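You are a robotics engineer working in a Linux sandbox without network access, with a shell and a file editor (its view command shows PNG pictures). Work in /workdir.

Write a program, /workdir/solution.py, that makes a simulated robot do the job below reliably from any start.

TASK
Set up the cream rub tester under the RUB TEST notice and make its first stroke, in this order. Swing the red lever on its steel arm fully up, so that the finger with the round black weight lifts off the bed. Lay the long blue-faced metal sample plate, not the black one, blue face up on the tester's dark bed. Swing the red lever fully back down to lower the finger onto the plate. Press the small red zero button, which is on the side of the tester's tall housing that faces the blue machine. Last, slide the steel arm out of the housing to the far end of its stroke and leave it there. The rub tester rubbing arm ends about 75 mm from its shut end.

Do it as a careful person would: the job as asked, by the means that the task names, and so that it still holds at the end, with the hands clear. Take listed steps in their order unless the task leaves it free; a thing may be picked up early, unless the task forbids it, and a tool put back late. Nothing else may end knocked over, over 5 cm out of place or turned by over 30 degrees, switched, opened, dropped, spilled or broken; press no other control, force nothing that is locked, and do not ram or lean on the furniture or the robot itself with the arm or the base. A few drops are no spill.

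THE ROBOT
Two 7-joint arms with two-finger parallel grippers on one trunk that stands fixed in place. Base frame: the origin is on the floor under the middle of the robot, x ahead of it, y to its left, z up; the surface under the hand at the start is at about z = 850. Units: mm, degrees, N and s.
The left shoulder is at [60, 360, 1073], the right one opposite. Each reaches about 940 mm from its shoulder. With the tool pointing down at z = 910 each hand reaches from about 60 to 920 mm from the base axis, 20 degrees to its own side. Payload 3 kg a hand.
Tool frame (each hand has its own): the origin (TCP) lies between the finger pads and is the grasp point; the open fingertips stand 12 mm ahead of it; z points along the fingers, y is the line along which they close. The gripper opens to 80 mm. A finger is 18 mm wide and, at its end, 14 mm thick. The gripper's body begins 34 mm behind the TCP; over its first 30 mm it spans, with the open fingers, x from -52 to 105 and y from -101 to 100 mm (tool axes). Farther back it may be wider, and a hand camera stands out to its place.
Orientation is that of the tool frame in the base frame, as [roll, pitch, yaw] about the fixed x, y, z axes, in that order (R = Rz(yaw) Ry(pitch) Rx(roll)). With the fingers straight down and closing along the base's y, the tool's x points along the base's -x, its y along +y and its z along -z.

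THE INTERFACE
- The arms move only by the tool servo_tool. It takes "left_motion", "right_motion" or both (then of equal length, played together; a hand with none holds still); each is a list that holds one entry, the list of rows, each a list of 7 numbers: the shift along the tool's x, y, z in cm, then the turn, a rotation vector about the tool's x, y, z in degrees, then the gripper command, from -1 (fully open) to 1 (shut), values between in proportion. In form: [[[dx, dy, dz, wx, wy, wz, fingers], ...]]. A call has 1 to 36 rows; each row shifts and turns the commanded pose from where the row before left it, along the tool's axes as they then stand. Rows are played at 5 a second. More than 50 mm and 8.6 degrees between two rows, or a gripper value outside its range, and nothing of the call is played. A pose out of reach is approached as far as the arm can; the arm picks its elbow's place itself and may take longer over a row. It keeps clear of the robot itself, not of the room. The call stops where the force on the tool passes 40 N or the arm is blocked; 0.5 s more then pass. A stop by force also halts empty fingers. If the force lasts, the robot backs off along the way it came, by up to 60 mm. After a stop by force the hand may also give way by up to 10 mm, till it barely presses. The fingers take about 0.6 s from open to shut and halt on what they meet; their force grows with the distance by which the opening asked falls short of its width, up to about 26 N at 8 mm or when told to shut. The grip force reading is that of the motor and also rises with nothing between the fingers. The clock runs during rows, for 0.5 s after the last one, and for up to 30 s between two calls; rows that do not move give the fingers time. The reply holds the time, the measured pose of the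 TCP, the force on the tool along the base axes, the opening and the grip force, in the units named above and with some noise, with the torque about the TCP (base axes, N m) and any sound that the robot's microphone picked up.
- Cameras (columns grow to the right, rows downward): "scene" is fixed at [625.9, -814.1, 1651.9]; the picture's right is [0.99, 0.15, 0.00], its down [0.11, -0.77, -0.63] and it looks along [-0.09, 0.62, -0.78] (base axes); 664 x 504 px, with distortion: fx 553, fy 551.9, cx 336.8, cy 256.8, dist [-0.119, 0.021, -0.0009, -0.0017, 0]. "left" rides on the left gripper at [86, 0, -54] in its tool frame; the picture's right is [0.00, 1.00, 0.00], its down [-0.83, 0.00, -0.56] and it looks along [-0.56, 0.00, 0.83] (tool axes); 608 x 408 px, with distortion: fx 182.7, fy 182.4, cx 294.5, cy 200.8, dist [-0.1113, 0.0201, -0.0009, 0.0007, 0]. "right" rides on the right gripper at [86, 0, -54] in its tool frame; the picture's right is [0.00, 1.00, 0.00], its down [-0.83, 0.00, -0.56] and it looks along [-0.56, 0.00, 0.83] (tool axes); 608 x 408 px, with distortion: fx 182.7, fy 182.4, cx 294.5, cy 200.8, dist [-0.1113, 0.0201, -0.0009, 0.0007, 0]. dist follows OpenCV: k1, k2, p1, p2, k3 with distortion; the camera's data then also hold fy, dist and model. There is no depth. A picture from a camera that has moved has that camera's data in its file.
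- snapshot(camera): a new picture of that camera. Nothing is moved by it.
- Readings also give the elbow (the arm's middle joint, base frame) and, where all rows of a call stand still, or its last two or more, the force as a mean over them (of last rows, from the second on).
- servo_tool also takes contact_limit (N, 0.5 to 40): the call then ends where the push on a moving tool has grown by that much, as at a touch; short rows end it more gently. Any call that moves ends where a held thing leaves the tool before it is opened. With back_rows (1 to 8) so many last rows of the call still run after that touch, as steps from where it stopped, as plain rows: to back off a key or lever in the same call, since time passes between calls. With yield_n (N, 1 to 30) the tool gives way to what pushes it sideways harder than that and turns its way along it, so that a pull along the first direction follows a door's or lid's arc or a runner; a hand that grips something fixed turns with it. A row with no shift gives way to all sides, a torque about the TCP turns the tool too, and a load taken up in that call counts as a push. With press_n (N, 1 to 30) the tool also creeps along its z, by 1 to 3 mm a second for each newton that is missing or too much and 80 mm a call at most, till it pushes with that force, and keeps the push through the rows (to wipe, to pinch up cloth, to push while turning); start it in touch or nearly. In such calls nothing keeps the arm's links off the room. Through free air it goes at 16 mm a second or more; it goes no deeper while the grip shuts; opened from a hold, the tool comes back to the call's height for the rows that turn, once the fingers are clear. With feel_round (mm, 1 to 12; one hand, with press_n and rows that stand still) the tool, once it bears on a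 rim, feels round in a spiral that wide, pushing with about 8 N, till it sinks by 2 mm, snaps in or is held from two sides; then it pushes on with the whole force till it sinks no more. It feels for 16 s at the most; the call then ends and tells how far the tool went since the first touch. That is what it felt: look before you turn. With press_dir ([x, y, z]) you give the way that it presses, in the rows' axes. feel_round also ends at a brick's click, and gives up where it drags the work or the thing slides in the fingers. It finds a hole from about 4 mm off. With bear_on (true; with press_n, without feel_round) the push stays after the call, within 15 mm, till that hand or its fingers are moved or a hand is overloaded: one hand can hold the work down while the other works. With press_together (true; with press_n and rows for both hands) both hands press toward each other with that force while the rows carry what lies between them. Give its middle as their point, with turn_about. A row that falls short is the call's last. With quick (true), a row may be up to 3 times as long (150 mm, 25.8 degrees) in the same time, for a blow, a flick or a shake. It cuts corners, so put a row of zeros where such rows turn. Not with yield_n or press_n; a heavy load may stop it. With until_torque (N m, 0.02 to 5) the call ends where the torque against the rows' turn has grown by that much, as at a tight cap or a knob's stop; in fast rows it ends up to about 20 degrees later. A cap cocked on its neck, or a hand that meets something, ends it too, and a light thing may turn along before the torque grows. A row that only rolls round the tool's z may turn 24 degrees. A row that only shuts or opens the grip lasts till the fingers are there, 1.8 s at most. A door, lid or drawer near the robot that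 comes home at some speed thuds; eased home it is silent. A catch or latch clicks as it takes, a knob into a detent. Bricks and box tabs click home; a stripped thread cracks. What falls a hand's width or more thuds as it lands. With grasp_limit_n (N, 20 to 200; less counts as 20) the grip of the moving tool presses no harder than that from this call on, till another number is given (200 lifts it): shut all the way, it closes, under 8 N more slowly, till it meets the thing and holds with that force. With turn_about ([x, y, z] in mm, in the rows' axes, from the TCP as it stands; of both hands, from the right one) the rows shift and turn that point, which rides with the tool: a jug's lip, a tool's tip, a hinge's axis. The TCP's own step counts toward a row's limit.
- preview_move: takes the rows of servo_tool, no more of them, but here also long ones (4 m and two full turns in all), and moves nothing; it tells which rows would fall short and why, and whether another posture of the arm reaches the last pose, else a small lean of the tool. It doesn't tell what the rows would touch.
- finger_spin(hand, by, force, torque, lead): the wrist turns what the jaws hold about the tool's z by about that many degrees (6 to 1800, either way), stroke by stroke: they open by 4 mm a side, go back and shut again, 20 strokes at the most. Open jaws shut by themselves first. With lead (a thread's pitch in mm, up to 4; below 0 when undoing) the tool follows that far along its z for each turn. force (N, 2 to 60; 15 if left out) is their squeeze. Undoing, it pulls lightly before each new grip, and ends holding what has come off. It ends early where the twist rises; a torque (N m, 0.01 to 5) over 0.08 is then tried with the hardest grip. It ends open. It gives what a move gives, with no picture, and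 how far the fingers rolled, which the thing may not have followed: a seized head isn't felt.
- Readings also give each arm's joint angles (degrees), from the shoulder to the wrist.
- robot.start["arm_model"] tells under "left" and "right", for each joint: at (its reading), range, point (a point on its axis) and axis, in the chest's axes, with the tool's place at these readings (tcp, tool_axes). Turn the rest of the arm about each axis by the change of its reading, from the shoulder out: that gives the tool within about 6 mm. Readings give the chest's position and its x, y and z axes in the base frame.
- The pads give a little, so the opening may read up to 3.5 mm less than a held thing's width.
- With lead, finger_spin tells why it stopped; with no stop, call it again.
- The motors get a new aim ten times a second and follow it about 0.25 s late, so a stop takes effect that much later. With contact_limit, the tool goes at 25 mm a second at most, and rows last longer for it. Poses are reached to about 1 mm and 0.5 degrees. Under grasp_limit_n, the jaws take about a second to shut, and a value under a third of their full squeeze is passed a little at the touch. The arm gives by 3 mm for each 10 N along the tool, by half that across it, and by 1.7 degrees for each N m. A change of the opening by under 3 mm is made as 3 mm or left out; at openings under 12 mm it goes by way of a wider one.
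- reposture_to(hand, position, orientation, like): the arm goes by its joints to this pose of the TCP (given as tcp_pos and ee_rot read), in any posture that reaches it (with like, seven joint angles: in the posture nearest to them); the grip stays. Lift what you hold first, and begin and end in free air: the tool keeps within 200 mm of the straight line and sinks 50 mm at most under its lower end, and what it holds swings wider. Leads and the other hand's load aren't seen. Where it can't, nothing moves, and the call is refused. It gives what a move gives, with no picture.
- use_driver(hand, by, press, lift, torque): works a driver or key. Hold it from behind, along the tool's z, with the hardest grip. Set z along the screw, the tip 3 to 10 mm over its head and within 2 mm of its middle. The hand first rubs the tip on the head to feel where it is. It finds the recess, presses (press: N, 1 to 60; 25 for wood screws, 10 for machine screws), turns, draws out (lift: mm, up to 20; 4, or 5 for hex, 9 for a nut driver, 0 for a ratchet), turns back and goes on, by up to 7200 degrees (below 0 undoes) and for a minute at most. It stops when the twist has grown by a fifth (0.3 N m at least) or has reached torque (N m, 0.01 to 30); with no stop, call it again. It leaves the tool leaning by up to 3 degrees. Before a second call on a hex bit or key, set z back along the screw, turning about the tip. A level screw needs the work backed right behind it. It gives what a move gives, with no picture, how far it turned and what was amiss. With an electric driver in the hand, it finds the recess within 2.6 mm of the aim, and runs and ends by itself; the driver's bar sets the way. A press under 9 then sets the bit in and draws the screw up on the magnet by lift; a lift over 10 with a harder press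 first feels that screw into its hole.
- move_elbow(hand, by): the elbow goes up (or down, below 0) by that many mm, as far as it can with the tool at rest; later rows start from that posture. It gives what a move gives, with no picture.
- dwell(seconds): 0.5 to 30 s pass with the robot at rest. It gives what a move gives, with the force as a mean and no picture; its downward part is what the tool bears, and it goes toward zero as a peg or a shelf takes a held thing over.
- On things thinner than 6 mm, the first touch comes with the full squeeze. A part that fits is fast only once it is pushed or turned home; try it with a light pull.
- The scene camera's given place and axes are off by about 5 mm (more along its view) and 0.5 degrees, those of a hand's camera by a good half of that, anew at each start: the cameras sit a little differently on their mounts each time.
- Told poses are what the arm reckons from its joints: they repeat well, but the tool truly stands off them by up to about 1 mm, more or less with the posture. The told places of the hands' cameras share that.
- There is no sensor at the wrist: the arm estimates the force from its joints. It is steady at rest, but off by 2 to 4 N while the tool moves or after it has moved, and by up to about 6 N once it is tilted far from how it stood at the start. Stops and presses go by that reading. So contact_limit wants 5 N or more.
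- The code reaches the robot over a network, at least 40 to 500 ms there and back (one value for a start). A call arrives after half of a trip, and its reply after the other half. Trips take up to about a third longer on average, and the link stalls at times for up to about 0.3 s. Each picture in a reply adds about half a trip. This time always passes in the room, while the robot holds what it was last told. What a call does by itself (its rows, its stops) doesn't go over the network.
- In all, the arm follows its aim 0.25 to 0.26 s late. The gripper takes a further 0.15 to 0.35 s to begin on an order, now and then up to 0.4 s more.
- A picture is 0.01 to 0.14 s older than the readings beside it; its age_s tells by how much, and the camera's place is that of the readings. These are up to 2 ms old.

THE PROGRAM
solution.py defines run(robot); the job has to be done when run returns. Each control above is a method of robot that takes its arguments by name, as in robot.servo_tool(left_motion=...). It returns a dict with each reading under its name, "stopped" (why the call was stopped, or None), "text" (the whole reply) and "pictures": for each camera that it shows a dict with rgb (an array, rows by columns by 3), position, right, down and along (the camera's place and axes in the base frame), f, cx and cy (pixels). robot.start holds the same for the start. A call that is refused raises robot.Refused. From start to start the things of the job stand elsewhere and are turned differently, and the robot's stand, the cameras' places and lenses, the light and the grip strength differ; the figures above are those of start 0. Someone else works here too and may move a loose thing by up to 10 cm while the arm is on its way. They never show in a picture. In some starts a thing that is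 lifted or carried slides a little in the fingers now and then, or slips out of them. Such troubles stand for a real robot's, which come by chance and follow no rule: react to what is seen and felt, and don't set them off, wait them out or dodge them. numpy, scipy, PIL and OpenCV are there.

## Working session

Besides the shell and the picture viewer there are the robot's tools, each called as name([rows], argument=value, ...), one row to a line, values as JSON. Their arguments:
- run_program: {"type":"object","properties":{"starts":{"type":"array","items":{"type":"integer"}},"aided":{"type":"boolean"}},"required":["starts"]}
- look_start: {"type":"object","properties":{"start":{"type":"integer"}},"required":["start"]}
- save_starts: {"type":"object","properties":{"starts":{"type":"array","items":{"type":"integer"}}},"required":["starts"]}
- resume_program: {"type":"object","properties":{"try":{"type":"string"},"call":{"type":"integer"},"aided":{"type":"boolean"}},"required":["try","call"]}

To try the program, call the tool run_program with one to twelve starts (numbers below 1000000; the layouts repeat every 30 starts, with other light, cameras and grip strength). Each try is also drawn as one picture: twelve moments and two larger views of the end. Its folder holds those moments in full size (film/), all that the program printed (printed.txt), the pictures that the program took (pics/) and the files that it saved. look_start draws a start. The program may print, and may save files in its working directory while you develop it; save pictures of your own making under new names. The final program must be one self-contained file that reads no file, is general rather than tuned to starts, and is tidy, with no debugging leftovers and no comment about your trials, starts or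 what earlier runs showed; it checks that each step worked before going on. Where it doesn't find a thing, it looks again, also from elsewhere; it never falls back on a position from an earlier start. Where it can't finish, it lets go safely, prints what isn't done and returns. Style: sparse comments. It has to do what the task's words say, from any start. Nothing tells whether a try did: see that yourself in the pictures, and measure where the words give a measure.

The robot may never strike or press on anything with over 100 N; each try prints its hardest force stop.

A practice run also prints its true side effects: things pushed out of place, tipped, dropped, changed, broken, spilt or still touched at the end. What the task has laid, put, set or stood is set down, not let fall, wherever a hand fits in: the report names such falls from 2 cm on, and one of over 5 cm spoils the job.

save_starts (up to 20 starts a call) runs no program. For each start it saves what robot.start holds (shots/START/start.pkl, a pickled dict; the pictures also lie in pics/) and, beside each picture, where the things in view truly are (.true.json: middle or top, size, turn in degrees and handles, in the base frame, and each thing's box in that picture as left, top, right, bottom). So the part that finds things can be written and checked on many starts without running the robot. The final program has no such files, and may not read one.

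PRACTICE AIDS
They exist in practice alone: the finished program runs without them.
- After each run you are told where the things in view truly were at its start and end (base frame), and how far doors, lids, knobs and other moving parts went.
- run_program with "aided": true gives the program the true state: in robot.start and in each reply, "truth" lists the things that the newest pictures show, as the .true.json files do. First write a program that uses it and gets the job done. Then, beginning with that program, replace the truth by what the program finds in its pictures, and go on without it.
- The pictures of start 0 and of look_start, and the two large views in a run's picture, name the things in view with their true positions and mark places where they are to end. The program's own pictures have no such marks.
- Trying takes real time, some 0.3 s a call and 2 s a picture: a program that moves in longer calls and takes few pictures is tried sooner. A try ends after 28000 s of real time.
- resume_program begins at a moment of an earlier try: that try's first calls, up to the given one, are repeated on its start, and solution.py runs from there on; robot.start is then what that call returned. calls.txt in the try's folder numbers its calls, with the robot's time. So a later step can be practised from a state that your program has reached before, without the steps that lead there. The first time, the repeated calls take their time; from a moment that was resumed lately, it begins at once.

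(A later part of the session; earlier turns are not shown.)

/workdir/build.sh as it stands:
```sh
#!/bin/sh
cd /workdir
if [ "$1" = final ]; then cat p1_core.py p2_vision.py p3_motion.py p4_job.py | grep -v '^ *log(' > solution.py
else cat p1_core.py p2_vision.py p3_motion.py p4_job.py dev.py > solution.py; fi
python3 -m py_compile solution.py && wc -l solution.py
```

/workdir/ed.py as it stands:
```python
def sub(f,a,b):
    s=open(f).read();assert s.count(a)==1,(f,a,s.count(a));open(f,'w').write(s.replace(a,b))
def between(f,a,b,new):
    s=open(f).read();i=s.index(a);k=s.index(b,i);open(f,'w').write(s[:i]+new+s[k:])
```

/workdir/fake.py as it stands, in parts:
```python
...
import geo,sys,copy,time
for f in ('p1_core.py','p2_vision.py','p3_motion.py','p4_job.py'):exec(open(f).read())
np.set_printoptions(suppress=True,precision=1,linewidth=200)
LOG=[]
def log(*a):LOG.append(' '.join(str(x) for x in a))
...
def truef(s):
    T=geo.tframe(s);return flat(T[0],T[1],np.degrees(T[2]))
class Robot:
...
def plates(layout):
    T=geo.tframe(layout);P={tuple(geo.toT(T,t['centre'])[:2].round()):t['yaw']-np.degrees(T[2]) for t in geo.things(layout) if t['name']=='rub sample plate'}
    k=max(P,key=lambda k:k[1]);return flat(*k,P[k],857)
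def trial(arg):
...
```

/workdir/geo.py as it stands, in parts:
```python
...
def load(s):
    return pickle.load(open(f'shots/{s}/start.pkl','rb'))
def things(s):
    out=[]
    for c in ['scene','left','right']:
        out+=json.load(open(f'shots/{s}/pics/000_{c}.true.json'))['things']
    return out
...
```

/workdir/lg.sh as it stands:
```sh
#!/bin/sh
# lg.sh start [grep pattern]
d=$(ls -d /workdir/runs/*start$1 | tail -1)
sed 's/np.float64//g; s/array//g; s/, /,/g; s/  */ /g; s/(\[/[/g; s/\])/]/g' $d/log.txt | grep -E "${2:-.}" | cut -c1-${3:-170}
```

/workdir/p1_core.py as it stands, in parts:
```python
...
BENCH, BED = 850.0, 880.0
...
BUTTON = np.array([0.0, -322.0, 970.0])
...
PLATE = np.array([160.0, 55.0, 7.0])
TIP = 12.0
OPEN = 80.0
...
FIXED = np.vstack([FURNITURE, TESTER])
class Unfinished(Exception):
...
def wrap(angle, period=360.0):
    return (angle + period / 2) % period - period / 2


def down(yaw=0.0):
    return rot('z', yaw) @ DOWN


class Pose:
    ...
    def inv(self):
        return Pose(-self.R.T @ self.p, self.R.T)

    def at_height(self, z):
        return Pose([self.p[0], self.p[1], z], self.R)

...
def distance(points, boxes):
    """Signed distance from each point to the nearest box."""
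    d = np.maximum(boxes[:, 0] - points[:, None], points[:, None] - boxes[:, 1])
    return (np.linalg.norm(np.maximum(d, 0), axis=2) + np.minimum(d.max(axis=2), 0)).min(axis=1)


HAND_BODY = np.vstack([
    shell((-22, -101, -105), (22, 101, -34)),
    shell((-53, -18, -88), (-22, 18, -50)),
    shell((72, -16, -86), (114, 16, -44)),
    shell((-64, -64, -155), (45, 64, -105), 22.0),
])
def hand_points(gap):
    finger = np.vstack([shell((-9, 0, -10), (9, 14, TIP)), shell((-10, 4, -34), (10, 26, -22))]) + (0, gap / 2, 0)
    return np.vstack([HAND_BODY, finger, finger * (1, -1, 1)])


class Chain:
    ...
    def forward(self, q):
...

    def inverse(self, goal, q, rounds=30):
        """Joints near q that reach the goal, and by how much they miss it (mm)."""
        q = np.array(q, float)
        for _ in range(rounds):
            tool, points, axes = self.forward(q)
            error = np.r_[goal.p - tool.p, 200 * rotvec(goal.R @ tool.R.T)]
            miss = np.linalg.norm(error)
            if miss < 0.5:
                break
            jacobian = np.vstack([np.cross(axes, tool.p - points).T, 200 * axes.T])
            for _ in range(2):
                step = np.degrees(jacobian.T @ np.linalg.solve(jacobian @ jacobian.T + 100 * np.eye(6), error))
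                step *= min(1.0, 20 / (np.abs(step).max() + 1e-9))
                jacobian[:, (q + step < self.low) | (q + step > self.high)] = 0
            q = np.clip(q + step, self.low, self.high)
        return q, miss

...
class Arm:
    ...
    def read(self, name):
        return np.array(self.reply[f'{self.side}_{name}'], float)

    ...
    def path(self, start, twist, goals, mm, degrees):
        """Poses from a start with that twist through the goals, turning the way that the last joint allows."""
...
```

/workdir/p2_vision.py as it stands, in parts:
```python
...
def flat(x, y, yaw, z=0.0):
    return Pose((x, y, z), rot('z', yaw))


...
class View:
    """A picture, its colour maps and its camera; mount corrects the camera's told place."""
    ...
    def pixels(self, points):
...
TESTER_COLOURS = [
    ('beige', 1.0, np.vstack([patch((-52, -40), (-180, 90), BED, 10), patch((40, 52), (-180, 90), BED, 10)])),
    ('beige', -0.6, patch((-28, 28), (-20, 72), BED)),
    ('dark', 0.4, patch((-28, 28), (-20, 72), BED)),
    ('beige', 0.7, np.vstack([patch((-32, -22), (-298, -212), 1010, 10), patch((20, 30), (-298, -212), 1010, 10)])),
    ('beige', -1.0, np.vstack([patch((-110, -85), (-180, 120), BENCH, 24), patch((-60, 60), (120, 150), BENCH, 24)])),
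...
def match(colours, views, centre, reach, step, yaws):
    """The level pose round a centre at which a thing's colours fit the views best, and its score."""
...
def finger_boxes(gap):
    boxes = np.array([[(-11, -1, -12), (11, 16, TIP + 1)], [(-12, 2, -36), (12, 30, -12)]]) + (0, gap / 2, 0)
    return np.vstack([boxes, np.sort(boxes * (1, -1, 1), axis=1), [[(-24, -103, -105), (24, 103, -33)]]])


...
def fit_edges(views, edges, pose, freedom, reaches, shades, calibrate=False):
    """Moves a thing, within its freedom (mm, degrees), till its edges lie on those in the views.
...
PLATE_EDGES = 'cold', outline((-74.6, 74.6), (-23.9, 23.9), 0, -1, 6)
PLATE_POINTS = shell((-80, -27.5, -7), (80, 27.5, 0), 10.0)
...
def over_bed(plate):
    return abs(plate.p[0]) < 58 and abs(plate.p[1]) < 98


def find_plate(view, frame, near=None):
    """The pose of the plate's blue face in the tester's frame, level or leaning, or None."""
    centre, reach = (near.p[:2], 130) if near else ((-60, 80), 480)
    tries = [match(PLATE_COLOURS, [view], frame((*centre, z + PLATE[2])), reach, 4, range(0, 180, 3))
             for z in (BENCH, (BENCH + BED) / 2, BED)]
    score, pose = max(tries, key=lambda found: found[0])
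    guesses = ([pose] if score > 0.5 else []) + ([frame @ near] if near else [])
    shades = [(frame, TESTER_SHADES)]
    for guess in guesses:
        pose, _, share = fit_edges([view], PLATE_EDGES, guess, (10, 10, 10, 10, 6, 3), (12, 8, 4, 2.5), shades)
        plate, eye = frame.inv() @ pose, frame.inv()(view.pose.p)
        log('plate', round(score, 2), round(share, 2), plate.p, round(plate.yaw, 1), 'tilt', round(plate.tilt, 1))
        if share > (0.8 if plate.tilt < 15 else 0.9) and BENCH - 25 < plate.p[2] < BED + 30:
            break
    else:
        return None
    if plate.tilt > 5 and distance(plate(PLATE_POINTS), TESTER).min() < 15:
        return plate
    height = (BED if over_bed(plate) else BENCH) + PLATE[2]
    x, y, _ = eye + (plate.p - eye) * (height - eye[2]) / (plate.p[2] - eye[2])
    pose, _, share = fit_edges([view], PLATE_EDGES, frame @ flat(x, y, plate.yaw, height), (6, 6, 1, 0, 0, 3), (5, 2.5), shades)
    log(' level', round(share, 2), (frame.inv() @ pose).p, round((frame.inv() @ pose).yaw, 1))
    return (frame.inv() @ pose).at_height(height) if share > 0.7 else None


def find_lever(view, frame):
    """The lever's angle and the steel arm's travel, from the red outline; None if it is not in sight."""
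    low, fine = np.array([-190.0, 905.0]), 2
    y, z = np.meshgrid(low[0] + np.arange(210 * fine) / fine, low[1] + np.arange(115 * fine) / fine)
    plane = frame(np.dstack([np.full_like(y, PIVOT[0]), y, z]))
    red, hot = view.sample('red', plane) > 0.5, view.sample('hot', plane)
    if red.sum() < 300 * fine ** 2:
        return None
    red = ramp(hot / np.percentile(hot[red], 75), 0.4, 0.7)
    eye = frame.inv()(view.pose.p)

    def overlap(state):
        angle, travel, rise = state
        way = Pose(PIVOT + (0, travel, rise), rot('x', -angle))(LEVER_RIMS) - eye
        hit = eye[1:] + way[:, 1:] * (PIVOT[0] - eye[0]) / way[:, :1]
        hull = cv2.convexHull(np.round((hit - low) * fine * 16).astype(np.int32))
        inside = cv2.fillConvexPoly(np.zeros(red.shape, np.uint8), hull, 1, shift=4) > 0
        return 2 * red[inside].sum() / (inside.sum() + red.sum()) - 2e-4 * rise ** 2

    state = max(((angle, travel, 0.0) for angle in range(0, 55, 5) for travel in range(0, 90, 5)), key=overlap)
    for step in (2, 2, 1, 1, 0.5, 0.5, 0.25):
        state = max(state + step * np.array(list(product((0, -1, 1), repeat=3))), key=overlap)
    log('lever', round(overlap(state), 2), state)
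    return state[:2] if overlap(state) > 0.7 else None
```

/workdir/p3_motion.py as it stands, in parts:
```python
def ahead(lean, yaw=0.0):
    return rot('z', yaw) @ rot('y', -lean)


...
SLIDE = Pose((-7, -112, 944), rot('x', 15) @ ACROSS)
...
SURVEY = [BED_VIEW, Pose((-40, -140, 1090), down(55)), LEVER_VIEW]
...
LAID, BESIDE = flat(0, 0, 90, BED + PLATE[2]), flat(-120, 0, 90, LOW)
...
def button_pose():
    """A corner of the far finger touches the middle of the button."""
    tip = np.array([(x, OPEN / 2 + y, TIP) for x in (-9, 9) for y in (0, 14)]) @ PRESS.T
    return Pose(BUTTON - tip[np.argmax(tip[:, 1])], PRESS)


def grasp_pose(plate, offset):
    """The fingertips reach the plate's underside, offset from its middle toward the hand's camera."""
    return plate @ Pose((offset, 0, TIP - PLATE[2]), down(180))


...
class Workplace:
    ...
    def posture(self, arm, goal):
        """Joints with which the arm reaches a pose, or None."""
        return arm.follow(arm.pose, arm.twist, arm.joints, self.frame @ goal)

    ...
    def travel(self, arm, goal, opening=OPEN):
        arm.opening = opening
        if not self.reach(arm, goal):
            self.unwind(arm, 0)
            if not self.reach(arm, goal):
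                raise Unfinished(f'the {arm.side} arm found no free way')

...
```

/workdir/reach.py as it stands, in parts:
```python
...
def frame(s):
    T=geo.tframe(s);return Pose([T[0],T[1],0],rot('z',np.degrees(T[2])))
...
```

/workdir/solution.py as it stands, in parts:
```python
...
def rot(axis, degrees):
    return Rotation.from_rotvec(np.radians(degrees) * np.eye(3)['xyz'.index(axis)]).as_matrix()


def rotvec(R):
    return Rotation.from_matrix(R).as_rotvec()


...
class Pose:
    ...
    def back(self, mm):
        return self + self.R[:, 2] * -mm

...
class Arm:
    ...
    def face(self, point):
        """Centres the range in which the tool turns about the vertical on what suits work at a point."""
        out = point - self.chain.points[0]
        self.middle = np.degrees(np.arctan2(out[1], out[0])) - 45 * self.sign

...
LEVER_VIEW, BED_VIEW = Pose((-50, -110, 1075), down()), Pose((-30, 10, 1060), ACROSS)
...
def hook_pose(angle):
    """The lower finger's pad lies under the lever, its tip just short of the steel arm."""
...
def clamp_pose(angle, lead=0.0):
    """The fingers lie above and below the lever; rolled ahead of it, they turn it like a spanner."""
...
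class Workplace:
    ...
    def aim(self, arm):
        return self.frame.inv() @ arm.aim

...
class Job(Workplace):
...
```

save_starts(starts=[120,121,122,123,124,125,126,127,128,129,130,131,132,133,134,135,136,137,138,139])

```text
shots/120: start.pkl, pics/000_scene.true.json, pics/000_right.true.json, pics/000_left.true.json
shots/121: start.pkl, pics/000_scene.true.json, pics/000_right.true.json, pics/000_left.true.json
shots/122: start.pkl, pics/000_scene.true.json, pics/000_right.true.json, pics/000_left.true.json
shots/123: start.pkl, pics/000_scene.true.json, pics/000_right.true.json, pics/000_left.true.json
shots/124: start.pkl, pics/000_scene.true.json, pics/000_right.true.json, pics/000_left.true.json
shots/125: start.pkl, pics/000_scene.true.json, pics/000_right.true.json, pics/000_left.true.json
shots/126: start.pkl, pics/000_scene.true.json, pics/000_right.true.json, pics/000_left.true.json
shots/127: start.pkl, pics/000_scene.true.json, pics/000_right.true.json, pics/000_left.true.json
shots/128: start.pkl, pics/000_scene.true.json, pics/000_right.true.json, pics/000_left.true.json
shots/129: start.pkl, pics/000_scene.true.json, pics/000_right.true.json, pics/000_left.true.json
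shots/130: start.pkl, pics/000_scene.true.json, pics/000_right.true.json, pics/000_left.true.json
shots/131: start.pkl, pics/000_scene.true.json, pics/000_right.true.json, pics/000_left.true.json
shots/132: start.pkl, pics/000_scene.true.json, pics/000_right.true.json, pics/000_left.true.json
shots/133: start.pkl, pics/000_scene.true.json, pics/000_right.true.json, pics/000_left.true.json
shots/134: start.pkl, pics/000_scene.true.json, pics/000_right.true.json, pics/000_left.true.json
shots/135: start.pkl, pics/000_scene.true.json, pics/000_right.true.json, pics/000_left.true.json
shots/136: start.pkl, pics/000_scene.true.json, pics/000_right.true.json, pics/000_left.true.json
shots/137: start.pkl, pics/000_scene.true.json, pics/000_right.true.json, pics/000_left.true.json
shots/138: start.pkl, pics/000_scene.true.json, pics/000_right.true.json, pics/000_left.true.json
shots/139: start.pkl, pics/000_scene.true.json, pics/000_right.true.json, pics/000_left.true.json
```

```bash
cd /workdir; cat > t22.py <<'EOF'
from fake import *
from multiprocessing import Pool
def one(s):
    st=geo.load(s);F=truef(s);vs=[View(p) for p in st['pictures'].values()]
    sc,f=match(TESTER_COLOURS,vs,(500,0,0),900,7,np.arange(-180,180,4.))
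    far=match(TESTER_COLOURS,vs,(500,0,0),900,7,F.yaw+np.arange(40,320,8.))[0]
    e=F.inv()@f;P=plates(s);o=[]
    for v in vs:
        p=find_plate(v,F);o.append('-' if p is None else f'{np.linalg.norm((p.p-P.p)[:2]):.0f}/{wrap(p.yaw-P.yaw,180):.0f}'+(f't{p.tilt:.0f}' if p.tilt>3 else ''))
    return f'{s} {sc:.2f} other {far:.2f} err {np.linalg.norm(e.p):.0f} {e.yaw:.0f} plate '+' '.join(o)
if __name__=='__main__':
    with Pool(2) as p:print('\n'.join(p.map(one,range(100,140))))
EOF
time python3 t22.py
```

```text
100 2.07 other 1.06 err 5 0 plate 7/-0 2/0 2/0
101 2.64 other 1.21 err 7 0 plate 14/-1 7/-1 10/-0
102 2.69 other 1.20 err 5 0 plate 13/0 6/-1 4/-0
103 2.50 other 1.11 err 4 0 plate 13/0 - 3/0
104 2.36 other 1.14 err 4 0 plate - 3/0 2/-0
105 2.61 other 1.19 err 4 0 plate 3/-0 1/-0 2/-0
106 2.72 other 1.10 err 6 0 plate - 4/-1 6/-0
107 2.40 other 1.04 err 7 0 plate 1/-1 3/-1 0/-1
108 2.38 other 0.89 err 2 0 plate 11/1 3/-0 1/-0
109 2.42 other 1.17 err 2 0 plate 13/-0 5/-1 3/-1
110 2.03 other 0.84 err 3 1 plate 4/-0 9/-1 3/0
111 2.37 other 1.09 err 4 0 plate 5/-0 - 2/-1
112 2.34 other 1.05 err 4 0 plate 8/-0 5/-0 4/-1
113 2.35 other 0.89 err 4 0 plate 9/-0 3/0 4/-0
114 2.36 other 1.03 err 6 0 plate 3/-0 2/-0 2/0
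115 2.26 other 0.98 err 7 0 plate 12/1 - 2/-0
116 2.36 other 0.97 err 3 0 plate 15/-1 2/-0 6/0
117 2.54 other 1.07 err 5 0 plate - 2/0 -
118 2.62 other 0.90 err 6 0 plate 10/-0 0/-0 7/-0
119 2.22 other 0.99 err 1 0 plate 8/-1 8/-0 6/-0
120 2.68 other 1.11 err 8 0 plate - 18/-0 3/-0
121 1.98 other 0.99 err 5 0 plate 8/-0 13/-0 4/0
122 1.73 other 0.90 err 3 1 plate 18/-0 3/-0 7/0
123 2.72 other 1.22 err 5 -1 plate 3/0 1/1 3/0
124 2.39 other 1.06 err 4 0 plate 1/-0 3/-0 4/-0
125 2.78 other 1.28 err 2 0 plate 4/1 6/0 4/0
126 2.61 other 1.02 err 2 0 plate 1/-0 13/-0 3/-0
127 1.87 other 0.94 err 6 0 plate 11/0 6/0 3/0
128 2.55 other 1.06 err 9 0 plate 11/0 - 5/0
129 1.93 other 0.93 err 4 0 plate 8/0 - 5/0
130 2.89 other 1.15 err 5 0 plate 8/-0 4/0 1/0
131 2.15 other 1.02 err 11 0 plate 14/-1 11/-1 10/-1
132 2.36 other 1.01 err 5 0 plate 9/-1 9/-0 6/-0
133 2.37 other 0.99 err 6 0 plate 12/0 2/0 3/0
134 2.41 other 1.04 err 4 0 plate - 7/-0 2/-0
135 2.11 other 0.94 err 3 0 plate 17/-0 9/-1 3/-0
136 2.44 other 1.11 err 6 0 plate 38/-1 5/-0 8/-1
137 2.59 other 1.18 err 9 0 plate 19/1 2/-0 1/-1
138 2.85 other 1.02 err 2 0 plate 3/0 6/0 1/0
139 2.74 other 1.01 err 2 0 plate 5/-0 10/-1 2/-0
real	0m51.394s
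user	1m35.954s
sys	0m4.744s
```

```bash
cd /workdir; python3 - <<'EOF'
import geo
print({(t['name'],tuple(t.get('size',[]))) for s in (0,5,19,20) for t in geo.things(s) if 'card' in t['name'] or 'plate' in t['name'] or 'foam' in t['name'] or 'knee' in t['name']})
EOF
cat > t23.py <<'EOF'
from fake import *
import glob,pickle
from multiprocessing import Pool
def one(path):
    d=pickle.load(open(path,'rb'));F=Pose(*d['frame']);pic=dict(d['pic']);sh=[(Pose(*d['tool']),finger_boxes(d['gap']))]
    if d['load'] or Pose(*d['tool']).p[2]<950:return None
    v=View(pic,Pose(*d['mount']),sh);p=find_plate(v,F)
    if p is not None:
        uv=v.pixels((F@p)(PLATE_POINTS*(1.15,1.3,1)));uv=uv[uv[:,0]>-50]
        rgb=pic['rgb'].copy();cv2.fillConvexPoly(rgb,cv2.convexHull(uv.astype(np.int32)),np.median(rgb.reshape(-1,3),0).tolist());pic['rgb']=rgb
    LOG.clear();v=View(pic,Pose(*d['mount']),sh);r=find_plate(v,F)
    return path,r is not None,list(LOG)
if __name__=='__main__':
    P=sorted(glob.glob('runs/0[12][4569]_start*/look*.pkl')+glob.glob('runs/021_start*/look*.pkl'))
    P=[p for p in P if int(p[-6:-4])>=6]
    R=[r for r in Pool(2).map(one,P,4) if r]
    print(len(R),'looks; false',sum(r[1] for r in R),'candidates',sum(bool(r[2]) for r in R))
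    for r in sorted([r for r in R if r[2]],key=lambda r:-float(r[2][0].split()[2]))[:12]:print(r)
EOF
time python3 t23.py
```

```text
{('knee hinge with black pads', (113.0, 41.0, 13.0)), ('knee hinge with blue pads', (113.0, 41.0, 13.0)), ('shade card', (110.0, 80.0, 4.0)), ('rub sample plate', (160.0, 55.0, 7.0))}
304 looks; false 1 candidates 71
('runs/019_start54/look16.pkl', False, ['plate 0.68 0.9 [ -3.1  -2.1 882.4] 93.9 tilt 15.8'])
('runs/019_start80/look08.pkl', True, ['plate 0.58 0.9 [-202.9  492.3  870. ] 89.4 tilt 1.5', ' level 0.72 [-196.1  528.   857.1] 89.4'])
('runs/016_start31/look16.pkl', False, ['plate 0.64 0.89 [ -2.7  -1.3 883.3] 93.7 tilt 15.9'])
('runs/019_start34/look17.pkl', False, ['plate 0.6 0.88 [ -1.4   0.3 883.3] 93.5 tilt 17.2'])
('runs/021_start75/look16.pkl', False, ['plate 0.59 0.77 [-193.5  479.7  870.3] 89.7 tilt 3.6'])
('runs/019_start32/look13.pkl', False, ['plate 0.78 0.75 [-177.8  105.1  856.8] 90.0 tilt 3.6'])
('runs/021_start75/look12.pkl', False, ['plate 0.86 0.75 [-126.2  288.5  856.6] 75.7 tilt 0.1'])
('runs/015_start49/look09.pkl', False, ['plate 0.59 0.74 [-196.5  503.9  868.5] 90.0 tilt 0.8'])
('runs/019_start42/look08.pkl', False, ['plate 0.59 0.74 [-194.7  494.   867.6] 90.0 tilt 1.2'])
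('runs/014_start49/look08.pkl', False, ['plate 0.59 0.73 [-196.7  503.9  868.5] 89.9 tilt 1.4'])
('runs/014_start49/look09.pkl', False, ['plate 0.59 0.73 [-196.4  504.2  868.6] 90.0 tilt 0.3'])
('runs/015_start51/look09.pkl', False, ['plate 0.66 0.72 [-206.2  521.3  874.9] 90.2 tilt 2.4'])
real	2m12.904s
user	4m19.617s
sys	0m2.593s
```

```bash
cd /workdir; cat runs/01[4-9]_start*/log.txt runs/02*/log.txt | grep '^ level' | awk '{print $2}' | sort -n | uniq -c | head -14; echo; cat runs/01[4-9]_start*/log.txt runs/02*/log.txt | grep '^load [01]' | awk '{print $2}' | sort -n | uniq -c | head -8;  echo; cat runs/01[4-9]_start*/log.txt runs/02*/log.txt | grep '^survey' | awk '{print $2}' | sort -n | uniq -c | head -5; echo;  cat runs/01[4-9]_start*/log.txt runs/02*/log.txt | grep '^lever' | awk '{print $2}' | sort -n | uniq -c | head -5
```

```text
      1 0.35
      1 0.65
      2 0.8
      1 0.84
      1 0.87
      1 0.9
      1 0.91
      1 0.93
      1 0.94
      1 0.95
      2 0.96
      2 0.97
      1 0.98
      5 0.99

      1 0.9
      2 0.91
      1 0.92
      3 0.93
      2 0.94
      2 0.95
      6 0.96
      6 0.97

      2 0.95
     11 0.97
     26 1.0

      1 0.28
      1 0.36
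      3 0.9
      5 0.91
     31 0.92
```

```bash
cd /workdir; cp p2_vision.py /tmp/p2_old.py; python3 - <<'EOF'
from ed import *
between('p2_vision.py','        if share > (0.8 if plate.tilt < 15','def find_lever(','''        if share < 0.8 or not BENCH - 25 < plate.p[2] < BED + 30:
            continue
        height = (BED if over_bed(plate) else BENCH) + PLATE[2]
        x, y, _ = eye + (plate.p - eye) * (height - eye[2]) / (plate.p[2] - eye[2])
        guess = frame @ flat(x, y, plate.yaw, height)
        level, _, level_share = fit_edges([view], PLATE_EDGES, guess, (6, 6, 1, 0, 0, 3), (5, 2.5), shades)
        log(' level', round(level_share, 2), (frame.inv() @ level).p, round((frame.inv() @ level).yaw, 1))
        if level_share > 0.85:
            return (frame.inv() @ level).at_height(height)
        if plate.tilt > 3 and share > 0.93:
            return plate
    return None


''')
EOF
cat > t24.py <<'EOF'
from fake import *
import glob,pickle,fake
from multiprocessing import Pool
src=open('/tmp/p2_old.py').read();exec(src[src.index('def find_plate('):src.index('def find_lever(')].replace('def find_plate','def old_plate'))
def one(path):
    d=pickle.load(open(path,'rb'));F=Pose(*d['frame']);sh=[(Pose(*d['tool']),finger_boxes(d['gap']))]
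    if d['load'] or Pose(*d['tool']).p[2]<950:return None
    a=old_plate(View(d['pic'],Pose(*d['mount']),sh),F);LOG.clear();b=find_plate(View(d['pic'],Pose(*d['mount']),sh),F)
    tr=[(F.inv()(t['centre']).round(),t['tilt']) for t in d.get('truth') or [] if 'sample plate' in t['name'] and F.inv()(t['centre'])[1]>-75]
    f=lambda p:None if p is None else (*p.p.round().tolist(),round(p.tilt))
    return path[5:],f(a),f(b),tr,list(LOG)
if __name__=='__main__':
    P=sorted(glob.glob('runs/01[2-69]_start*/look*.pkl')+glob.glob('runs/02[01]_start*/look*.pkl'))
    P=[p for p in P if int(p[-6:-4])>=6 and 'mount' in pickle.load(open(p,'rb'))]
    R=[r for r in Pool(2).map(one,P,4) if r]
    print(len(R),'found',sum(r[2] is not None for r in R))
    for r in R:
        if r[1]!=r[2]:print(*r)
EOF
time python3 t24.py
```

```text
430 found 325
012_start3/look16.pkl (-2.0, -0.0, 884.0, 13) None [(array([  0.,   2., 883.]), 0)] ['plate 0.64 0.91 [ -2.1  -0.4 884.3] 93.3 tilt 13.3', ' level 0.79 [ -3.4  -0.1 886.9] 90.0']
014_start39/look18.pkl (-2.0, 0.0, 881.0, 14) None [] ['plate 0.67 0.9 [ -1.9   0.4 881.3] 94.5 tilt 14.1', ' level 0.82 [ -4.8   5.4 887. ] 90.5']
014_start44/look17.pkl (-2.0, -2.0, 883.0, 12) (-4.0, 3.0, 887.0, 0) [] ['plate 0.7 0.9 [ -1.9  -1.7 882.6] 94.0 tilt 12.2', ' level 0.86 [ -4.1   3.2 887. ] 90.2']
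014_start52/look21.pkl (-1.0, -2.0, 883.0, 14) (-3.0, 4.0, 887.0, 0) [] ['plate 0.64 0.91 [ -1.   -2.3 883.4] 93.5 tilt 14.2', ' level 0.85 [ -2.9   4.2 886.9] 89.6']
014_start57/look23.pkl (-4.0, -1.0, 883.0, 14) None [] ['plate 0.68 0.9 [ -3.8  -0.9 883.2] 93.8 tilt 14.1', ' level 0.81 [ -5.5  -1.1 886.9] 90.5']
015_start33/look16.pkl (-12.0, -0.0, 887.0, 0) None [] ['plate 0.63 0.85 [-10.2   1.8 883.9] 89.9 tilt 3.1', ' level 0.82 [-11.6  -0.5 886.9] 90.1']
015_start38/look17.pkl (-4.0, -3.0, 884.0, 12) None [] ['plate 0.69 0.87 [ -4.   -3.3 883.7] 93.7 tilt 11.8', ' level 0.83 [ -5.6   1.6 887. ] 90.5']
015_start44/look17.pkl (-1.0, 1.0, 884.0, 12) None [] ['plate 0.67 0.9 [ -1.4   1.5 883.6] 93.5 tilt 11.8', ' level 0.84 [ -3.3   6.4 887. ] 90.4']
015_start49/look19.pkl (-3.0, -2.0, 883.0, 14) None [] ['plate 0.67 0.89 [ -3.1  -2.4 883.3] 94.1 tilt 14.3', ' level 0.76 [ -4.5  -1.9 887. ] 90.3']
015_start51/look17.pkl (-2.0, -1.0, 882.0, 15) None [] ['plate 0.65 0.91 [ -2.2  -1.2 882. ] 94.6 tilt 15.1', ' level 0.84 [ -4.7   4.5 886.9] 90.5']
016_start35/look17.pkl (-3.0, -1.0, 884.0, 13) None [] ['plate 0.66 0.88 [ -2.6  -0.6 883.8] 93.7 tilt 12.7', ' level 0.84 [ -4.2   4.8 887. ] 90.4']
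016_start48/look17.pkl (-2.0, -1.0, 883.0, 15) None [] ['plate 0.63 0.91 [ -2.1  -1.2 882.7] 94.4 tilt 14.8', ' level 0.82 [ -4.1   4.8 887. ] 90.5']
016_start49/look21.pkl (-4.0, -2.0, 884.0, 15) None [] ['plate 0.66 0.88 [ -3.8  -1.5 884.4] 93.5 tilt 14.9', ' level 0.8 [ -4.8   5.3 886.9] 89.8']
016_start50/look17.pkl (-2.0, -1.0, 882.0, 15) None [] ['plate 0.65 0.92 [ -2.4  -0.8 881.9] 93.5 tilt 14.7', ' level 0.8 [ -4.8  -1.3 886.9] 90.1']
016_start59/look18.pkl (-8.0, 1.0, 879.0, 6) (-12.0, -1.0, 887.0, 0) [] ['plate 0.66 0.87 [ -8.5   1.2 878.9] 91.1 tilt 5.5', ' level 0.85 [-12.4  -1.4 887. ] 90.1']
019_start32/look14.pkl (-178.0, 125.0, 857.0, 0) None [] ['plate 0.78 0.81 [-179.5  125.7  854.2] 90.3 tilt 1.6', ' level 0.8 [-177.8  125.4  856.8] 89.9']
019_start32/look23.pkl (-12.0, -0.0, 887.0, 0) None [] ['plate 0.62 0.85 [-10.1   2.6 883.2] 89.5 tilt 3.7', ' level 0.82 [-12.   -0.1 887. ] 89.8']
019_start37/look21.pkl (-3.0, -1.0, 883.0, 16) None [] ['plate 0.62 0.91 [ -2.8  -0.7 882.8] 93.1 tilt 15.6', ' level 0.8 [ -4.7  -0.5 886.9] 89.6']
019_start40/look16.pkl (-2.0, -3.0, 883.0, 17) None [] ['plate 0.62 0.91 [ -1.7  -3.5 882.5] 94.8 tilt 16.8', ' level 0.82 [ -3.7   3.2 886.9] 90.4']
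019_start42/look16.pkl (-3.0, -1.0, 884.0, 13) None [] ['plate 0.68 0.92 [ -3.4  -1.5 884.2] 92.4 tilt 12.6', ' level 0.84 [ -4.8   3.9 887. ] 89.7']
019_start56/look10.pkl (-158.0, 136.0, 857.0, 0) None [] ['plate 0.89 0.84 [-159.1  136.5  855.4] 139.5 tilt 2.4', ' level 0.84 [-158.4  136.2  856.5] 139.5']
019_start56/look19.pkl (-1.0, -2.0, 882.0, 16) (-4.0, 5.0, 887.0, 0) [] ['plate 0.63 0.91 [ -1.4  -1.5 882.1] 94.6 tilt 16.0', ' level 0.86 [ -3.7   4.9 886.9] 90.3']
020_start69/look14.pkl (-89.0, 3.0, 860.0, 6) (-91.0, 5.0, 857.0, 0) [(array([-88.,   1., 853.]), 0)] ['plate 0.85 0.98 [-89.4   3.2 859.9] 90.7 tilt 6.1', ' level 0.92 [-91.    4.7 856.8] 90.1']
020_start69/look15.pkl (-89.0, 3.0, 860.0, 5) (-91.0, 4.0, 857.0, 0) [(array([-88.,   1., 853.]), 0)] ['plate 0.85 0.99 [-89.4   3.1 859.8] 90.5 tilt 5.3', ' level 0.94 [-91.    4.4 856.9] 90.0']
real	3m17.024s
user	6m22.496s
sys	0m5.656s
```

```bash
cd /workdir; python3 - <<'EOF'
from ed import *
sub('p2_vision.py',"if level_share > 0.85:","if level_share > 0.8:")
EOF
cat > t25.py <<'EOF'
from fake import *
import fake
from multiprocessing import Pool
_t=truef
def f(a):
    l,dx,dy=a
    fake.truef=lambda s:_t(s)@flat(dx,dy,0)
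    o,L=trial((l,0));F=fake.truef(l)
    return f"{l} {dx},{dy} at {F.p[:2].round()} {F.yaw:.0f}: {o['res']} worst {o['worst'][0]} {o['worst'][1][:1]} links {o['links'][0]} g{o['grasp']} d{o['drag']} short {o['short']}"
if __name__=='__main__':
    A=[(l,dx,dy) for l in (3,2,20) for dx,dy in ((-50,0),(50,0),(0,-50),(0,50),(0,-100),(0,100),(50,50),(-50,-50))]
    A+=[(0,dx,dy) for dx in (-50,50,150,200) for dy in (50,100,200)]+[(5,dx,dy) for dx in (-100,0,100,150) for dy in (-100,0)]
    print('\n'.join(Pool(2).map(f,A,1)))
EOF
time python3 t25.py
```

```text
multiprocessing.pool.RemoteTraceback: 
"""
Traceback (most recent call last):
  File "/workdir/t25.py", line 8, in f
    o,L=trial((l,0));F=fake.truef(l)
        ~~~~~^^^^^^^
  File "/workdir/fake.py", line 104, in trial
    for p in SURVEY:j.travel(arm,p)
                    ~~~~~~~~^^^^^^^
  File "<string>", line 154, in travel
AttributeError: 'NoneType' object has no attribute 'opening' and no __dict__ for setting new attributes
"""

The above exception was the direct cause of the following exception:

Traceback (most recent call last):
  File "/workdir/t25.py", line 13, in <module>
    print('\n'.join(Pool(2).map(f,A,1)))
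                    ~~~~~~~~~~~^^^^^^^
AttributeError: 'NoneType' object has no attribute 'opening' and no __dict__ for setting new attributes

real	1m20.955s
user	2m36.154s
sys	0m0.198s
```

```bash
cd /workdir; python3 - <<'EOF'
from ed import *
sub('fake.py',"        for p in SURVEY:j.travel(arm,p)\n","        if arm is None:raise Unfinished('NO ARM')\n        for p in SURVEY:j.travel(arm,p)\n")
EOF
time python3 t25.py
```

```text
3 -50,0 at [570. 343.] 45: ok worst 1 l links 1 g1 d0 short 0
3 50,0 at [640. 413.] 45: FAIL button: neither arm reaches the zero button worst 4 l links 31 g2 d0 short 0
3 0,-50 at [640. 343.] 45: FAIL button: neither arm reaches the zero button worst -5 l links 31 g2 d0 short 0
3 0,50 at [570. 413.] 45: ok worst 4 l links 30 g2 d1 short 0
3 0,-100 at [676. 307.] 45: FAIL button: neither arm reaches the zero button worst -8 l links 23 g2 d0 short 0
3 0,100 at [534. 449.] 45: ok worst 1 l links -1 g1 d0 short 0
3 50,50 at [605. 449.] 45: FAIL button: neither arm reaches the zero button worst 4 l links 31 g2 d0 short 0
3 -50,-50 at [605. 307.] 45: ok worst -33 l links 16 g2 d0 short 0
2 -50,0 at [ 556. -711.] -45: ok worst 7 r links 25 g1 d2 short 0
2 50,0 at [ 626. -781.] -45: ok worst 7 r links 25 g1 d2 short 0
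2 0,-50 at [ 556. -781.] -45: ok worst 7 r links 12 g2 d0 short 0
2 0,50 at [ 626. -711.] -45: ok worst 7 r links 24 g1 d2 short 0
2 0,-100 at [ 520. -817.] -45: ok worst 7 r links 12 g1 d1 short 0
2 0,100 at [ 662. -675.] -45: ok worst 7 r links 24 g1 d2 short 0
2 50,50 at [ 662. -746.] -45: ok worst 7 r links 25 g1 d2 short 0
2 -50,-50 at [ 520. -746.] -45: ok worst 7 r links 13 g2 d0 short 0
20 -50,0 at [ 485. -640.] -45: FAIL : NO ARM worst 99  links 99 g0 d0 short 0
20 50,0 at [ 555. -710.] -45: FAIL : NO ARM worst 99  links 99 g0 d0 short 0
20 0,-50 at [ 485. -710.] -45: FAIL up: the right arm found no free way worst 14 r links 53 g0 d0 short 0
20 0,50 at [ 555. -640.] -45: ok worst 7 r links 31 g1 d0 short 0
20 0,-100 at [ 449. -746.] -45: ok worst 7 r links 31 g1 d0 short 0
20 0,100 at [ 591. -604.] -45: ok worst 7 r links 31 g1 d0 short 0
20 50,50 at [ 591. -675.] -45: FAIL : NO ARM worst 99  links 99 g0 d0 short 0
20 -50,-50 at [ 449. -675.] -45: FAIL : NO ARM worst 99  links 99 g0 d0 short 0
0 -50,50 at [595. -60.] 0: ok worst 7 r links 31 g2 d0 short 0
0 -50,100 at [595. -10.] 0: ok worst 7 r links 31 g2 d0 short 0
0 -50,200 at [595.  90.] 0: ok worst 7 r links 30 g1 d2 short 0
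0 50,50 at [695. -60.] 0: ok worst 7 r links 30 g2 d0 short 0
0 50,100 at [695. -10.] 0: ok worst 7 r links 30 g1 d0 short 0
0 50,200 at [695.  90.] 0: ok worst 7 l links 31 g2 d0 short 0
0 150,50 at [795. -60.] 0: FAIL : NO ARM worst 99  links 99 g0 d0 short 0
0 150,100 at [795. -10.] 0: FAIL : NO ARM worst 99  links 99 g0 d0 short 0
0 150,200 at [795.  90.] 0: FAIL : NO ARM worst 99  links 99 g0 d0 short 0
0 200,50 at [845. -60.] 0: FAIL : NO ARM worst 99  links 99 g0 d0 short 0
0 200,100 at [845. -10.] 0: FAIL : NO ARM worst 99  links 99 g0 d0 short 0
0 200,200 at [845.  90.] 0: FAIL : NO ARM worst 99  links 99 g0 d0 short 0
5 -100,-100 at [ 545. -510.] 0: FAIL plate: the right arm found no free way worst 12 r links 31 g2 d0 short 0
5 -100,0 at [ 545. -410.] 0: ok worst 7 r links 31 g1 d0 short 0
5 0,-100 at [ 645. -510.] 0: ok worst 7 r links 31 g2 d0 short 0
5 0,0 at [ 645. -410.] 0: ok worst 7 r links 31 g2 d0 short 0
5 100,-100 at [ 745. -510.] 0: ok worst 7 r links 31 g2 d0 short 0
5 100,0 at [ 745. -410.] 0: ok worst 7 r links 31 g2 d0 short 0
5 150,-100 at [ 795. -510.] 0: FAIL button: neither arm reaches the zero button worst 7 r links 31 g2 d0 short 0
5 150,0 at [ 795. -410.] 0: ok worst 7 r links 31 g2 d0 short 0
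real	1m18.923s
user	2m31.793s
sys	0m0.129s
```

```bash
cd /workdir; cat > x5.py <<'EOF'
def stand(X,Y,yaw): return Pose(rot('z',yaw)@(X,-Y,0),rot('z',yaw))
def preview(j,arm,goals):
    rows=[];aim=arm.pose
    for pose in arm.path(arm.pose,arm.twist,[j.frame@g for g in goals],120,25):
        st=aim.inv()@pose;rows.append([*(st.p/10).tolist(),*np.degrees(rotvec(st.R)).tolist(),-1]);aim=pose
    r=j.robot.preview_move(**{arm.side+'_motion':[rows]})
    return len(rows),r['text']
def run(robot):
    j=Job(robot);log(j.arms[0].chain.low,j.arms[0].chain.high)
    for X,Y,yaw in [(X,Y,-45) for X in (745,795,845,895,945) for Y in (110,160)]:
        j.frame=stand(X,Y,yaw);arm=j.arms[0];arm.face(j.frame.p)
        for name,G in (('hook',[LEVER_VIEW,hook_pose(0)+(-55,0,39),hook_pose(0)+(-25,0,-6),hook_pose(0)+(0,0,-6),hook_pose(28),hook_pose(28)+(-45,0,-6)]),('clamp',[LEVER_VIEW,clamp_pose(28).back(70),clamp_pose(28),clamp_pose(50,10),clamp_pose(50,10).back(60)])):
            log(X,Y,yaw,name,*preview(j,arm,G))
EOF
./build.sh; cat x5.py >> solution.py
```

```text
1133 solution.py
```

run_program(starts=[20], aided=true)

```text
start 20: the program ran to its end; ended at 8 s after 20 calls; force stops 0; side effects: none; picture: runs/024_start20/film.png
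truly, at the start (base frame, mm): rub tester lift lever middle [417.0, -753.0, 936.0], turned to -0.0 degrees (shut 0.0, open 50.0); rub sample plate middle [497.0, -380.0, 853.0], turned -162.0 degrees; rub tester bed top [520.0, -675.0, 880.0], turned -135.0 degrees; rub tester zero button middle [295.0, -900.0, 970.0], slid to -0.0 (shut 0.0, open 4.0); rub tester rubbing arm middle [396.0, -799.0, 935.0], slid to 0.0 (shut 0.0, open 85.0); rub tester weighted finger middle [478.0, -718.0, 966.0], slid to -0.0 (shut 0.0, open 20.0); rub tester crank middle [287.0, -803.0, 923.0], turned to 0.0 degrees (shut 0.0, open 360.0); shade booth read button middle [811.0, -231.0, 1335.0], slid to -0.0 (shut 0.0, open 4.0); shade card middle [732.0, -180.0, 852.0], turned -135.0 degrees
truly, at the end (base frame, mm): rub tester lift lever middle [417.0, -753.0, 936.0], turned to -0.0 degrees (shut 0.0, open 50.0); rub sample plate middle [497.0, -380.0, 853.0], turned -162.0 degrees; rub tester bed top [520.0, -675.0, 880.0], turned -135.0 degrees; rub tester zero button middle [295.0, -900.0, 970.0], slid to -0.0 (shut 0.0, open 4.0); rub tester rubbing arm middle [396.0, -799.0, 935.0], slid to 0.0 (shut 0.0, open 85.0); rub tester weighted finger middle [478.0, -718.0, 966.0], slid to -0.0 (shut 0.0, open 20.0); rub tester crank middle [287.0, -803.0, 923.0], turned to 0.0 degrees (shut 0.0, open 360.0); shade booth read button middle [811.0, -231.0, 1335.0], slid to -0.0 (shut 0.0, open 4.0); shade card middle [732.0, -180.0, 852.0], turned -135.0 degrees
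truly, parts that move: rub tester lift lever turns from 0 (shut) to 50 (open) degrees: -0 at the start, -0 to -0 on the way, -0 at the end; rub tester zero button slides from 0 (shut) to 4 (open) mm: -0 at the start, -0 to -0 on the way, -0 at the end; rub tester rubbing arm slides from 0 (shut) to 85 (open) mm: 0 at the start, 0 to 0 on the way, 0 at the end; rub tester weighted finger slides from 0 (shut) to 20 (open) mm: -0 at the start, -0 to -0 on the way, -0 at the end; rub tester crank turns from 0 (shut) to 360 (open) degrees: 0 at the start, 0 to 0 on the way, 0 at the end; shade booth read button slides from 0 (shut) to 4 (open) mm: -0 at the start, -0 to -0 on the way, -0 at the end
```

```bash
cd /workdir; ./lg.sh 20 . 420
```

```text
[-164. -99. -164. 6. -164. -33. -209.] [164. 99. 164. 174. 164. 179. 119.]
745 110 -45 hook 11 every row is in reach
745 110 -45 clamp 11 every row is in reach
745 160 -45 hook 12 every row is in reach
745 160 -45 clamp 12 every row is in reach
795 110 -45 hook 12 every row is in reach
795 110 -45 clamp 12 every row is in reach
795 160 -45 hook 12 every row is in reach
795 160 -45 clamp 12 every row is in reach
845 110 -45 hook 12 every row is in reach
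845 110 -45 clamp 12 every row is in reach
845 160 -45 hook 12 every row is in reach
845 160 -45 clamp 12 every row is in reach
895 110 -45 hook 12 every row is in reach
895 110 -45 clamp 12 every row is in reach
895 160 -45 hook 12 every row is in reach
895 160 -45 clamp 12 every row is in reach
945 110 -45 hook 13 every row is in reach
945 110 -45 clamp 13 every row is in reach
945 160 -45 hook 13 every row is in reach
945 160 -45 clamp 13 every row is in reach
```

```bash
cd /workdir; cat > t26.py <<'EOF'
from fake import *
def stand(X,Y,yaw): return Pose(rot('z',yaw)@(X,-Y,0),rot('z',yaw))
rng=np.random.default_rng(0)
for X,Y in ((795,110),(845,110),(895,110),(945,110)):
    r=Robot(20,rng);j=r.job=Job(r);j.frame=stand(X,Y,-45);arm=j.arms[0];arm.face(j.frame.p)
    g=j.frame@hook_pose(0);q=arm.joints
    for p in arm.path(arm.pose,arm.twist,[g],150,40):q,m=arm.chain.inverse(p,q)
    print(X,'follow',q.round(),round(m,1),'more',arm.chain.inverse(g,q,300)[0].round(),round(arm.chain.inverse(g,q,300)[1],1))
    S=[]
    for _ in range(60):
        q,m=arm.chain.inverse(g,rng.uniform(arm.chain.low,arm.chain.high)*.7,80)
        if m<1:S.append((np.minimum(q-arm.chain.low,arm.chain.high-q).min(),q))
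    for mg,q in sorted(S,key=lambda s:-s[0])[:40:10]:print('    ',round(mg),q.round(),j.frame.inv()(arm.chain.forward(q)[1][3]).round())
EOF
python3 t26.py; ./lg.sh 80 'clamp|wound|settle' | head
```

```text
795 follow [-23.   5. -24. 160.   5. -30.  69.] 7.1 more [ -3.   6. -45. 160.   0. -30.  74.] 7.0
     28 [  34.  -27.  -91.  145. -136.   20. -178.] [-445. -257. 1355.]
     6 [  31.  -54.  -90.  150. -129.   39. -203.] [-478. -370. 1259.]
     0 [  56.   -3. -107.  138. -164.    7. -130.] [-413. -126. 1387.]
845 follow [-82.  15.  41. 149.  26. -33.  44.] 0.0 more [-82.  15.  41. 149.  26. -33.  44.] 0.0
     33 [ 43.  63. -85. 141. 127.  39.  -7.] [-458.  182. 1208.]
     7 [ 13.  16. -57. 129. 157.   6. -73.] [-420.  -29. 1364.]
     2 [ -9.  15. -42. 151.  -9. -31.  85.] [-402.  -63. 1363.]
     2 [  1.  18. -54. 150. -18. -31.  95.] [-399.  -44. 1358.]
895 follow [-159.  -33.  106.  143.  -29.  -26.  119.] 38.7 more [-159.  -33.  106.  143.  -29.  -26.  119.] 38.7
     36 [ 23.  35. -66. 126. 128.  15. -29.] [-449.   64. 1312.]
     10 [ -7.  20. -37. 119. 154.   2. -71.] [-433.  -37. 1347.]
     4 [ -50.   16.   -1.  118. -160.    1. -131.] [-434. -118. 1355.]
     1 [  97.  -24. -134.  138.   41.  -32.   27.] [-419. -167. 1338.]
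945 follow [-13.  29. -44. 129. -35. -24. 115.] 0.3 more [-13.  29. -44. 129. -35. -24. 115.] 0.3
     43 [ 16.  42. -62. 118. 121.  16. -18.] [-469.   73. 1283.]
     9 [-16.  27. -40. 130. -30. -24. 109.] [-446.  -50. 1324.]
     4 [  63.  -48. -110.  121. -121.   30. -205.] [-497. -320. 1264.]
     0 [  60.  -54. -106.  122. -122.   35. -209.] [-502. -341. 1241.]
settle 1.6 0.1 [ 13. -54. -28. 138. -22. 92. -5.] None
clamp 16.8 [3.1 0.3 0.4] 22.1 [-33.7 7.5 -11.2 154.4 12.4 -29.9 56.7]
settle 2.0 0.4 [ 5. -15. -10. 152. -4. 42. -19.] None
wound right [-19. -2. -14. 123. -0. 59. 102.] [-42. -2. 9. 123. 1. 59. 102.]
settle 2.0 0.4 [-21. -9. -24. 128. -4. 61. 2.] None
settle 2.3 0.3 [-21. -9. -24. 128. -4. 61. 3.] None
settle 1.7 0.2 [-28. 19. -56. 131. 93. 63. -8.] None
settle 2.3 0.2 [ -1. -45. -3. 139. -2. 86. -3.] None
```

```bash
cd /workdir; python3 - <<'EOF'
from ed import *
sub('p1_core.py','''    def inverse(self, goal, q, rounds=30):
        """Joints near q that reach the goal, and by how much they miss it (mm)."""
        q = np.array(q, float)
        for _ in range(rounds):
''','''    def inverse(self, goal, q):
        """Joints that reach the goal from q and their miss (mm); a wrist that is bent back may flip over."""
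        q, miss = self.approach(goal, q)
        if miss < 1 or q[5] > 0:
            return q, miss
        flipped = [np.r_[q[:4], way * 130, 15, q[6] + way * (q[4] * way - 130)] for way in (1, -1)]
        return min([(q, miss)] + [self.approach(goal, seed) for seed in flipped], key=lambda found: found[1])

    def approach(self, goal, q):
        q = np.clip(q, self.low, self.high)
        for _ in range(30):
''')
EOF
cat > t27.py <<'EOF'
from fake import *
from multiprocessing import Pool
def stand(X,Y,yaw): return Pose(rot('z',yaw)@(X,-Y,0),rot('z',yaw))
S=[(X,Y,45) for X in (645,695,745,795) for Y in (110,160,210,260)]+[(X,Y,0) for X in (595,695,795,845) for Y in (110,260,410,510)]+[(X,Y,-45) for X in (795,895,995) for Y in (110,210)]
def bp(R):
    tip=np.array([(x,s*(OPEN/2+y),TIP) for x in (-9,9) for y in (0,14) for s in (1,-1)])@R.T
    return Pose(BUTTON-tip[np.argmax(tip[:,1])],R)
C=[]
for a,b,c,d in product((0,12,25,38,50),(30,45,60,75),(0,20,40),range(-180,180,15)):
    R=rot('x',a)@ahead(b,c)@down(d);p=bp(R)
    body=min(distance(q(HAND_BODY),FIXED).min() for q in (p+(0,4,0),p+(0,-15,0),p+(-30,-45,60)));low=p(HAND_BODY)[:,2].min()-BENCH
    pts=p(hand_points(80)[len(HAND_BODY):]);pts=pts[(pts[:,0]>-45)&(pts[:,2]<1018)]
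    if body>10 and low>25 and pts[:,1].max()<-321.9:C.append(((a,b,c,d),p,body))
def f(st):
    r=Robot(20,np.random.default_rng(0));j=r.job=Job(r);j.frame=stand(*st);o=[]
    for a in j.arms:a.face(j.frame.p)
    main=[k for k,a in enumerate(j.arms) if all(j.posture(a,g) is not None for g in (grasp_pose(LAID,38),hook_pose(0),SLIDE))]
    nom=[k for k,a in enumerate(j.arms) if j.posture(a,button_pose()) is not None]
    if main and not nom:
        for key,p,_ in C:
            for k,a in enumerate(j.arms):
                if np.linalg.norm((j.frame@p.back(230)).p-a.chain.points[0])<800 and all(j.posture(a,g) is not None for g in (p+(0,6,0),p+(-30,-45,60))):o.append((key,k))
    return st,main,nom,o
if __name__=='__main__':
    print(len(C));R=Pool(2).map(f,S,1);import pickle;pickle.dump((R,[(k,b) for k,_,b in C]),open('/tmp/btn.pkl','wb'))
    for st,main,nom,o in R:print(st,'main',main,'button',nom,len(o) if main and not nom else '')
EOF
time python3 t27.py
```

```text
0
(645, 110, 45) main [1] button [0, 1] 
(645, 160, 45) main [1] button [0] 
(645, 210, 45) main [1] button [0] 
(645, 260, 45) main [1] button [0] 
(695, 110, 45) main [1] button [0, 1] 
(695, 160, 45) main [1] button [0] 
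(695, 210, 45) main [1] button [] 0
(695, 260, 45) main [1] button [] 0
(745, 110, 45) main [1] button [1] 
(745, 160, 45) main [1] button [] 0
(745, 210, 45) main [1] button [] 0
(745, 260, 45) main [1] button [] 0
(795, 110, 45) main [1] button [] 0
(795, 160, 45) main [1] button [] 0
(795, 210, 45) main [1] button [] 0
(795, 260, 45) main [] button [] 
(595, 110, 0) main [0] button [0] 
(595, 260, 0) main [0] button [0] 
(595, 410, 0) main [0] button [0] 
(595, 510, 0) main [0] button [0] 
(695, 110, 0) main [0] button [0] 
(695, 260, 0) main [0] button [0] 
(695, 410, 0) main [0] button [0] 
(695, 510, 0) main [0] button [0] 
(795, 110, 0) main [0] button [0] 
(795, 260, 0) main [0] button [0] 
(795, 410, 0) main [0] button [0] 
(795, 510, 0) main [0] button [0] 
(845, 110, 0) main [] button [0] 
(845, 260, 0) main [0] button [0] 
(845, 410, 0) main [] button [0] 
(845, 510, 0) main [] button [] 
(795, 110, -45) main [0] button [0] 
(795, 210, -45) main [0] button [0] 
(895, 110, -45) main [0] button [0] 
(895, 210, -45) main [0] button [0] 
(995, 110, -45) main [0] button [0] 
(995, 210, -45) main [0] button [0] 
real	0m5.773s
user	0m6.617s
sys	0m0.134s
```

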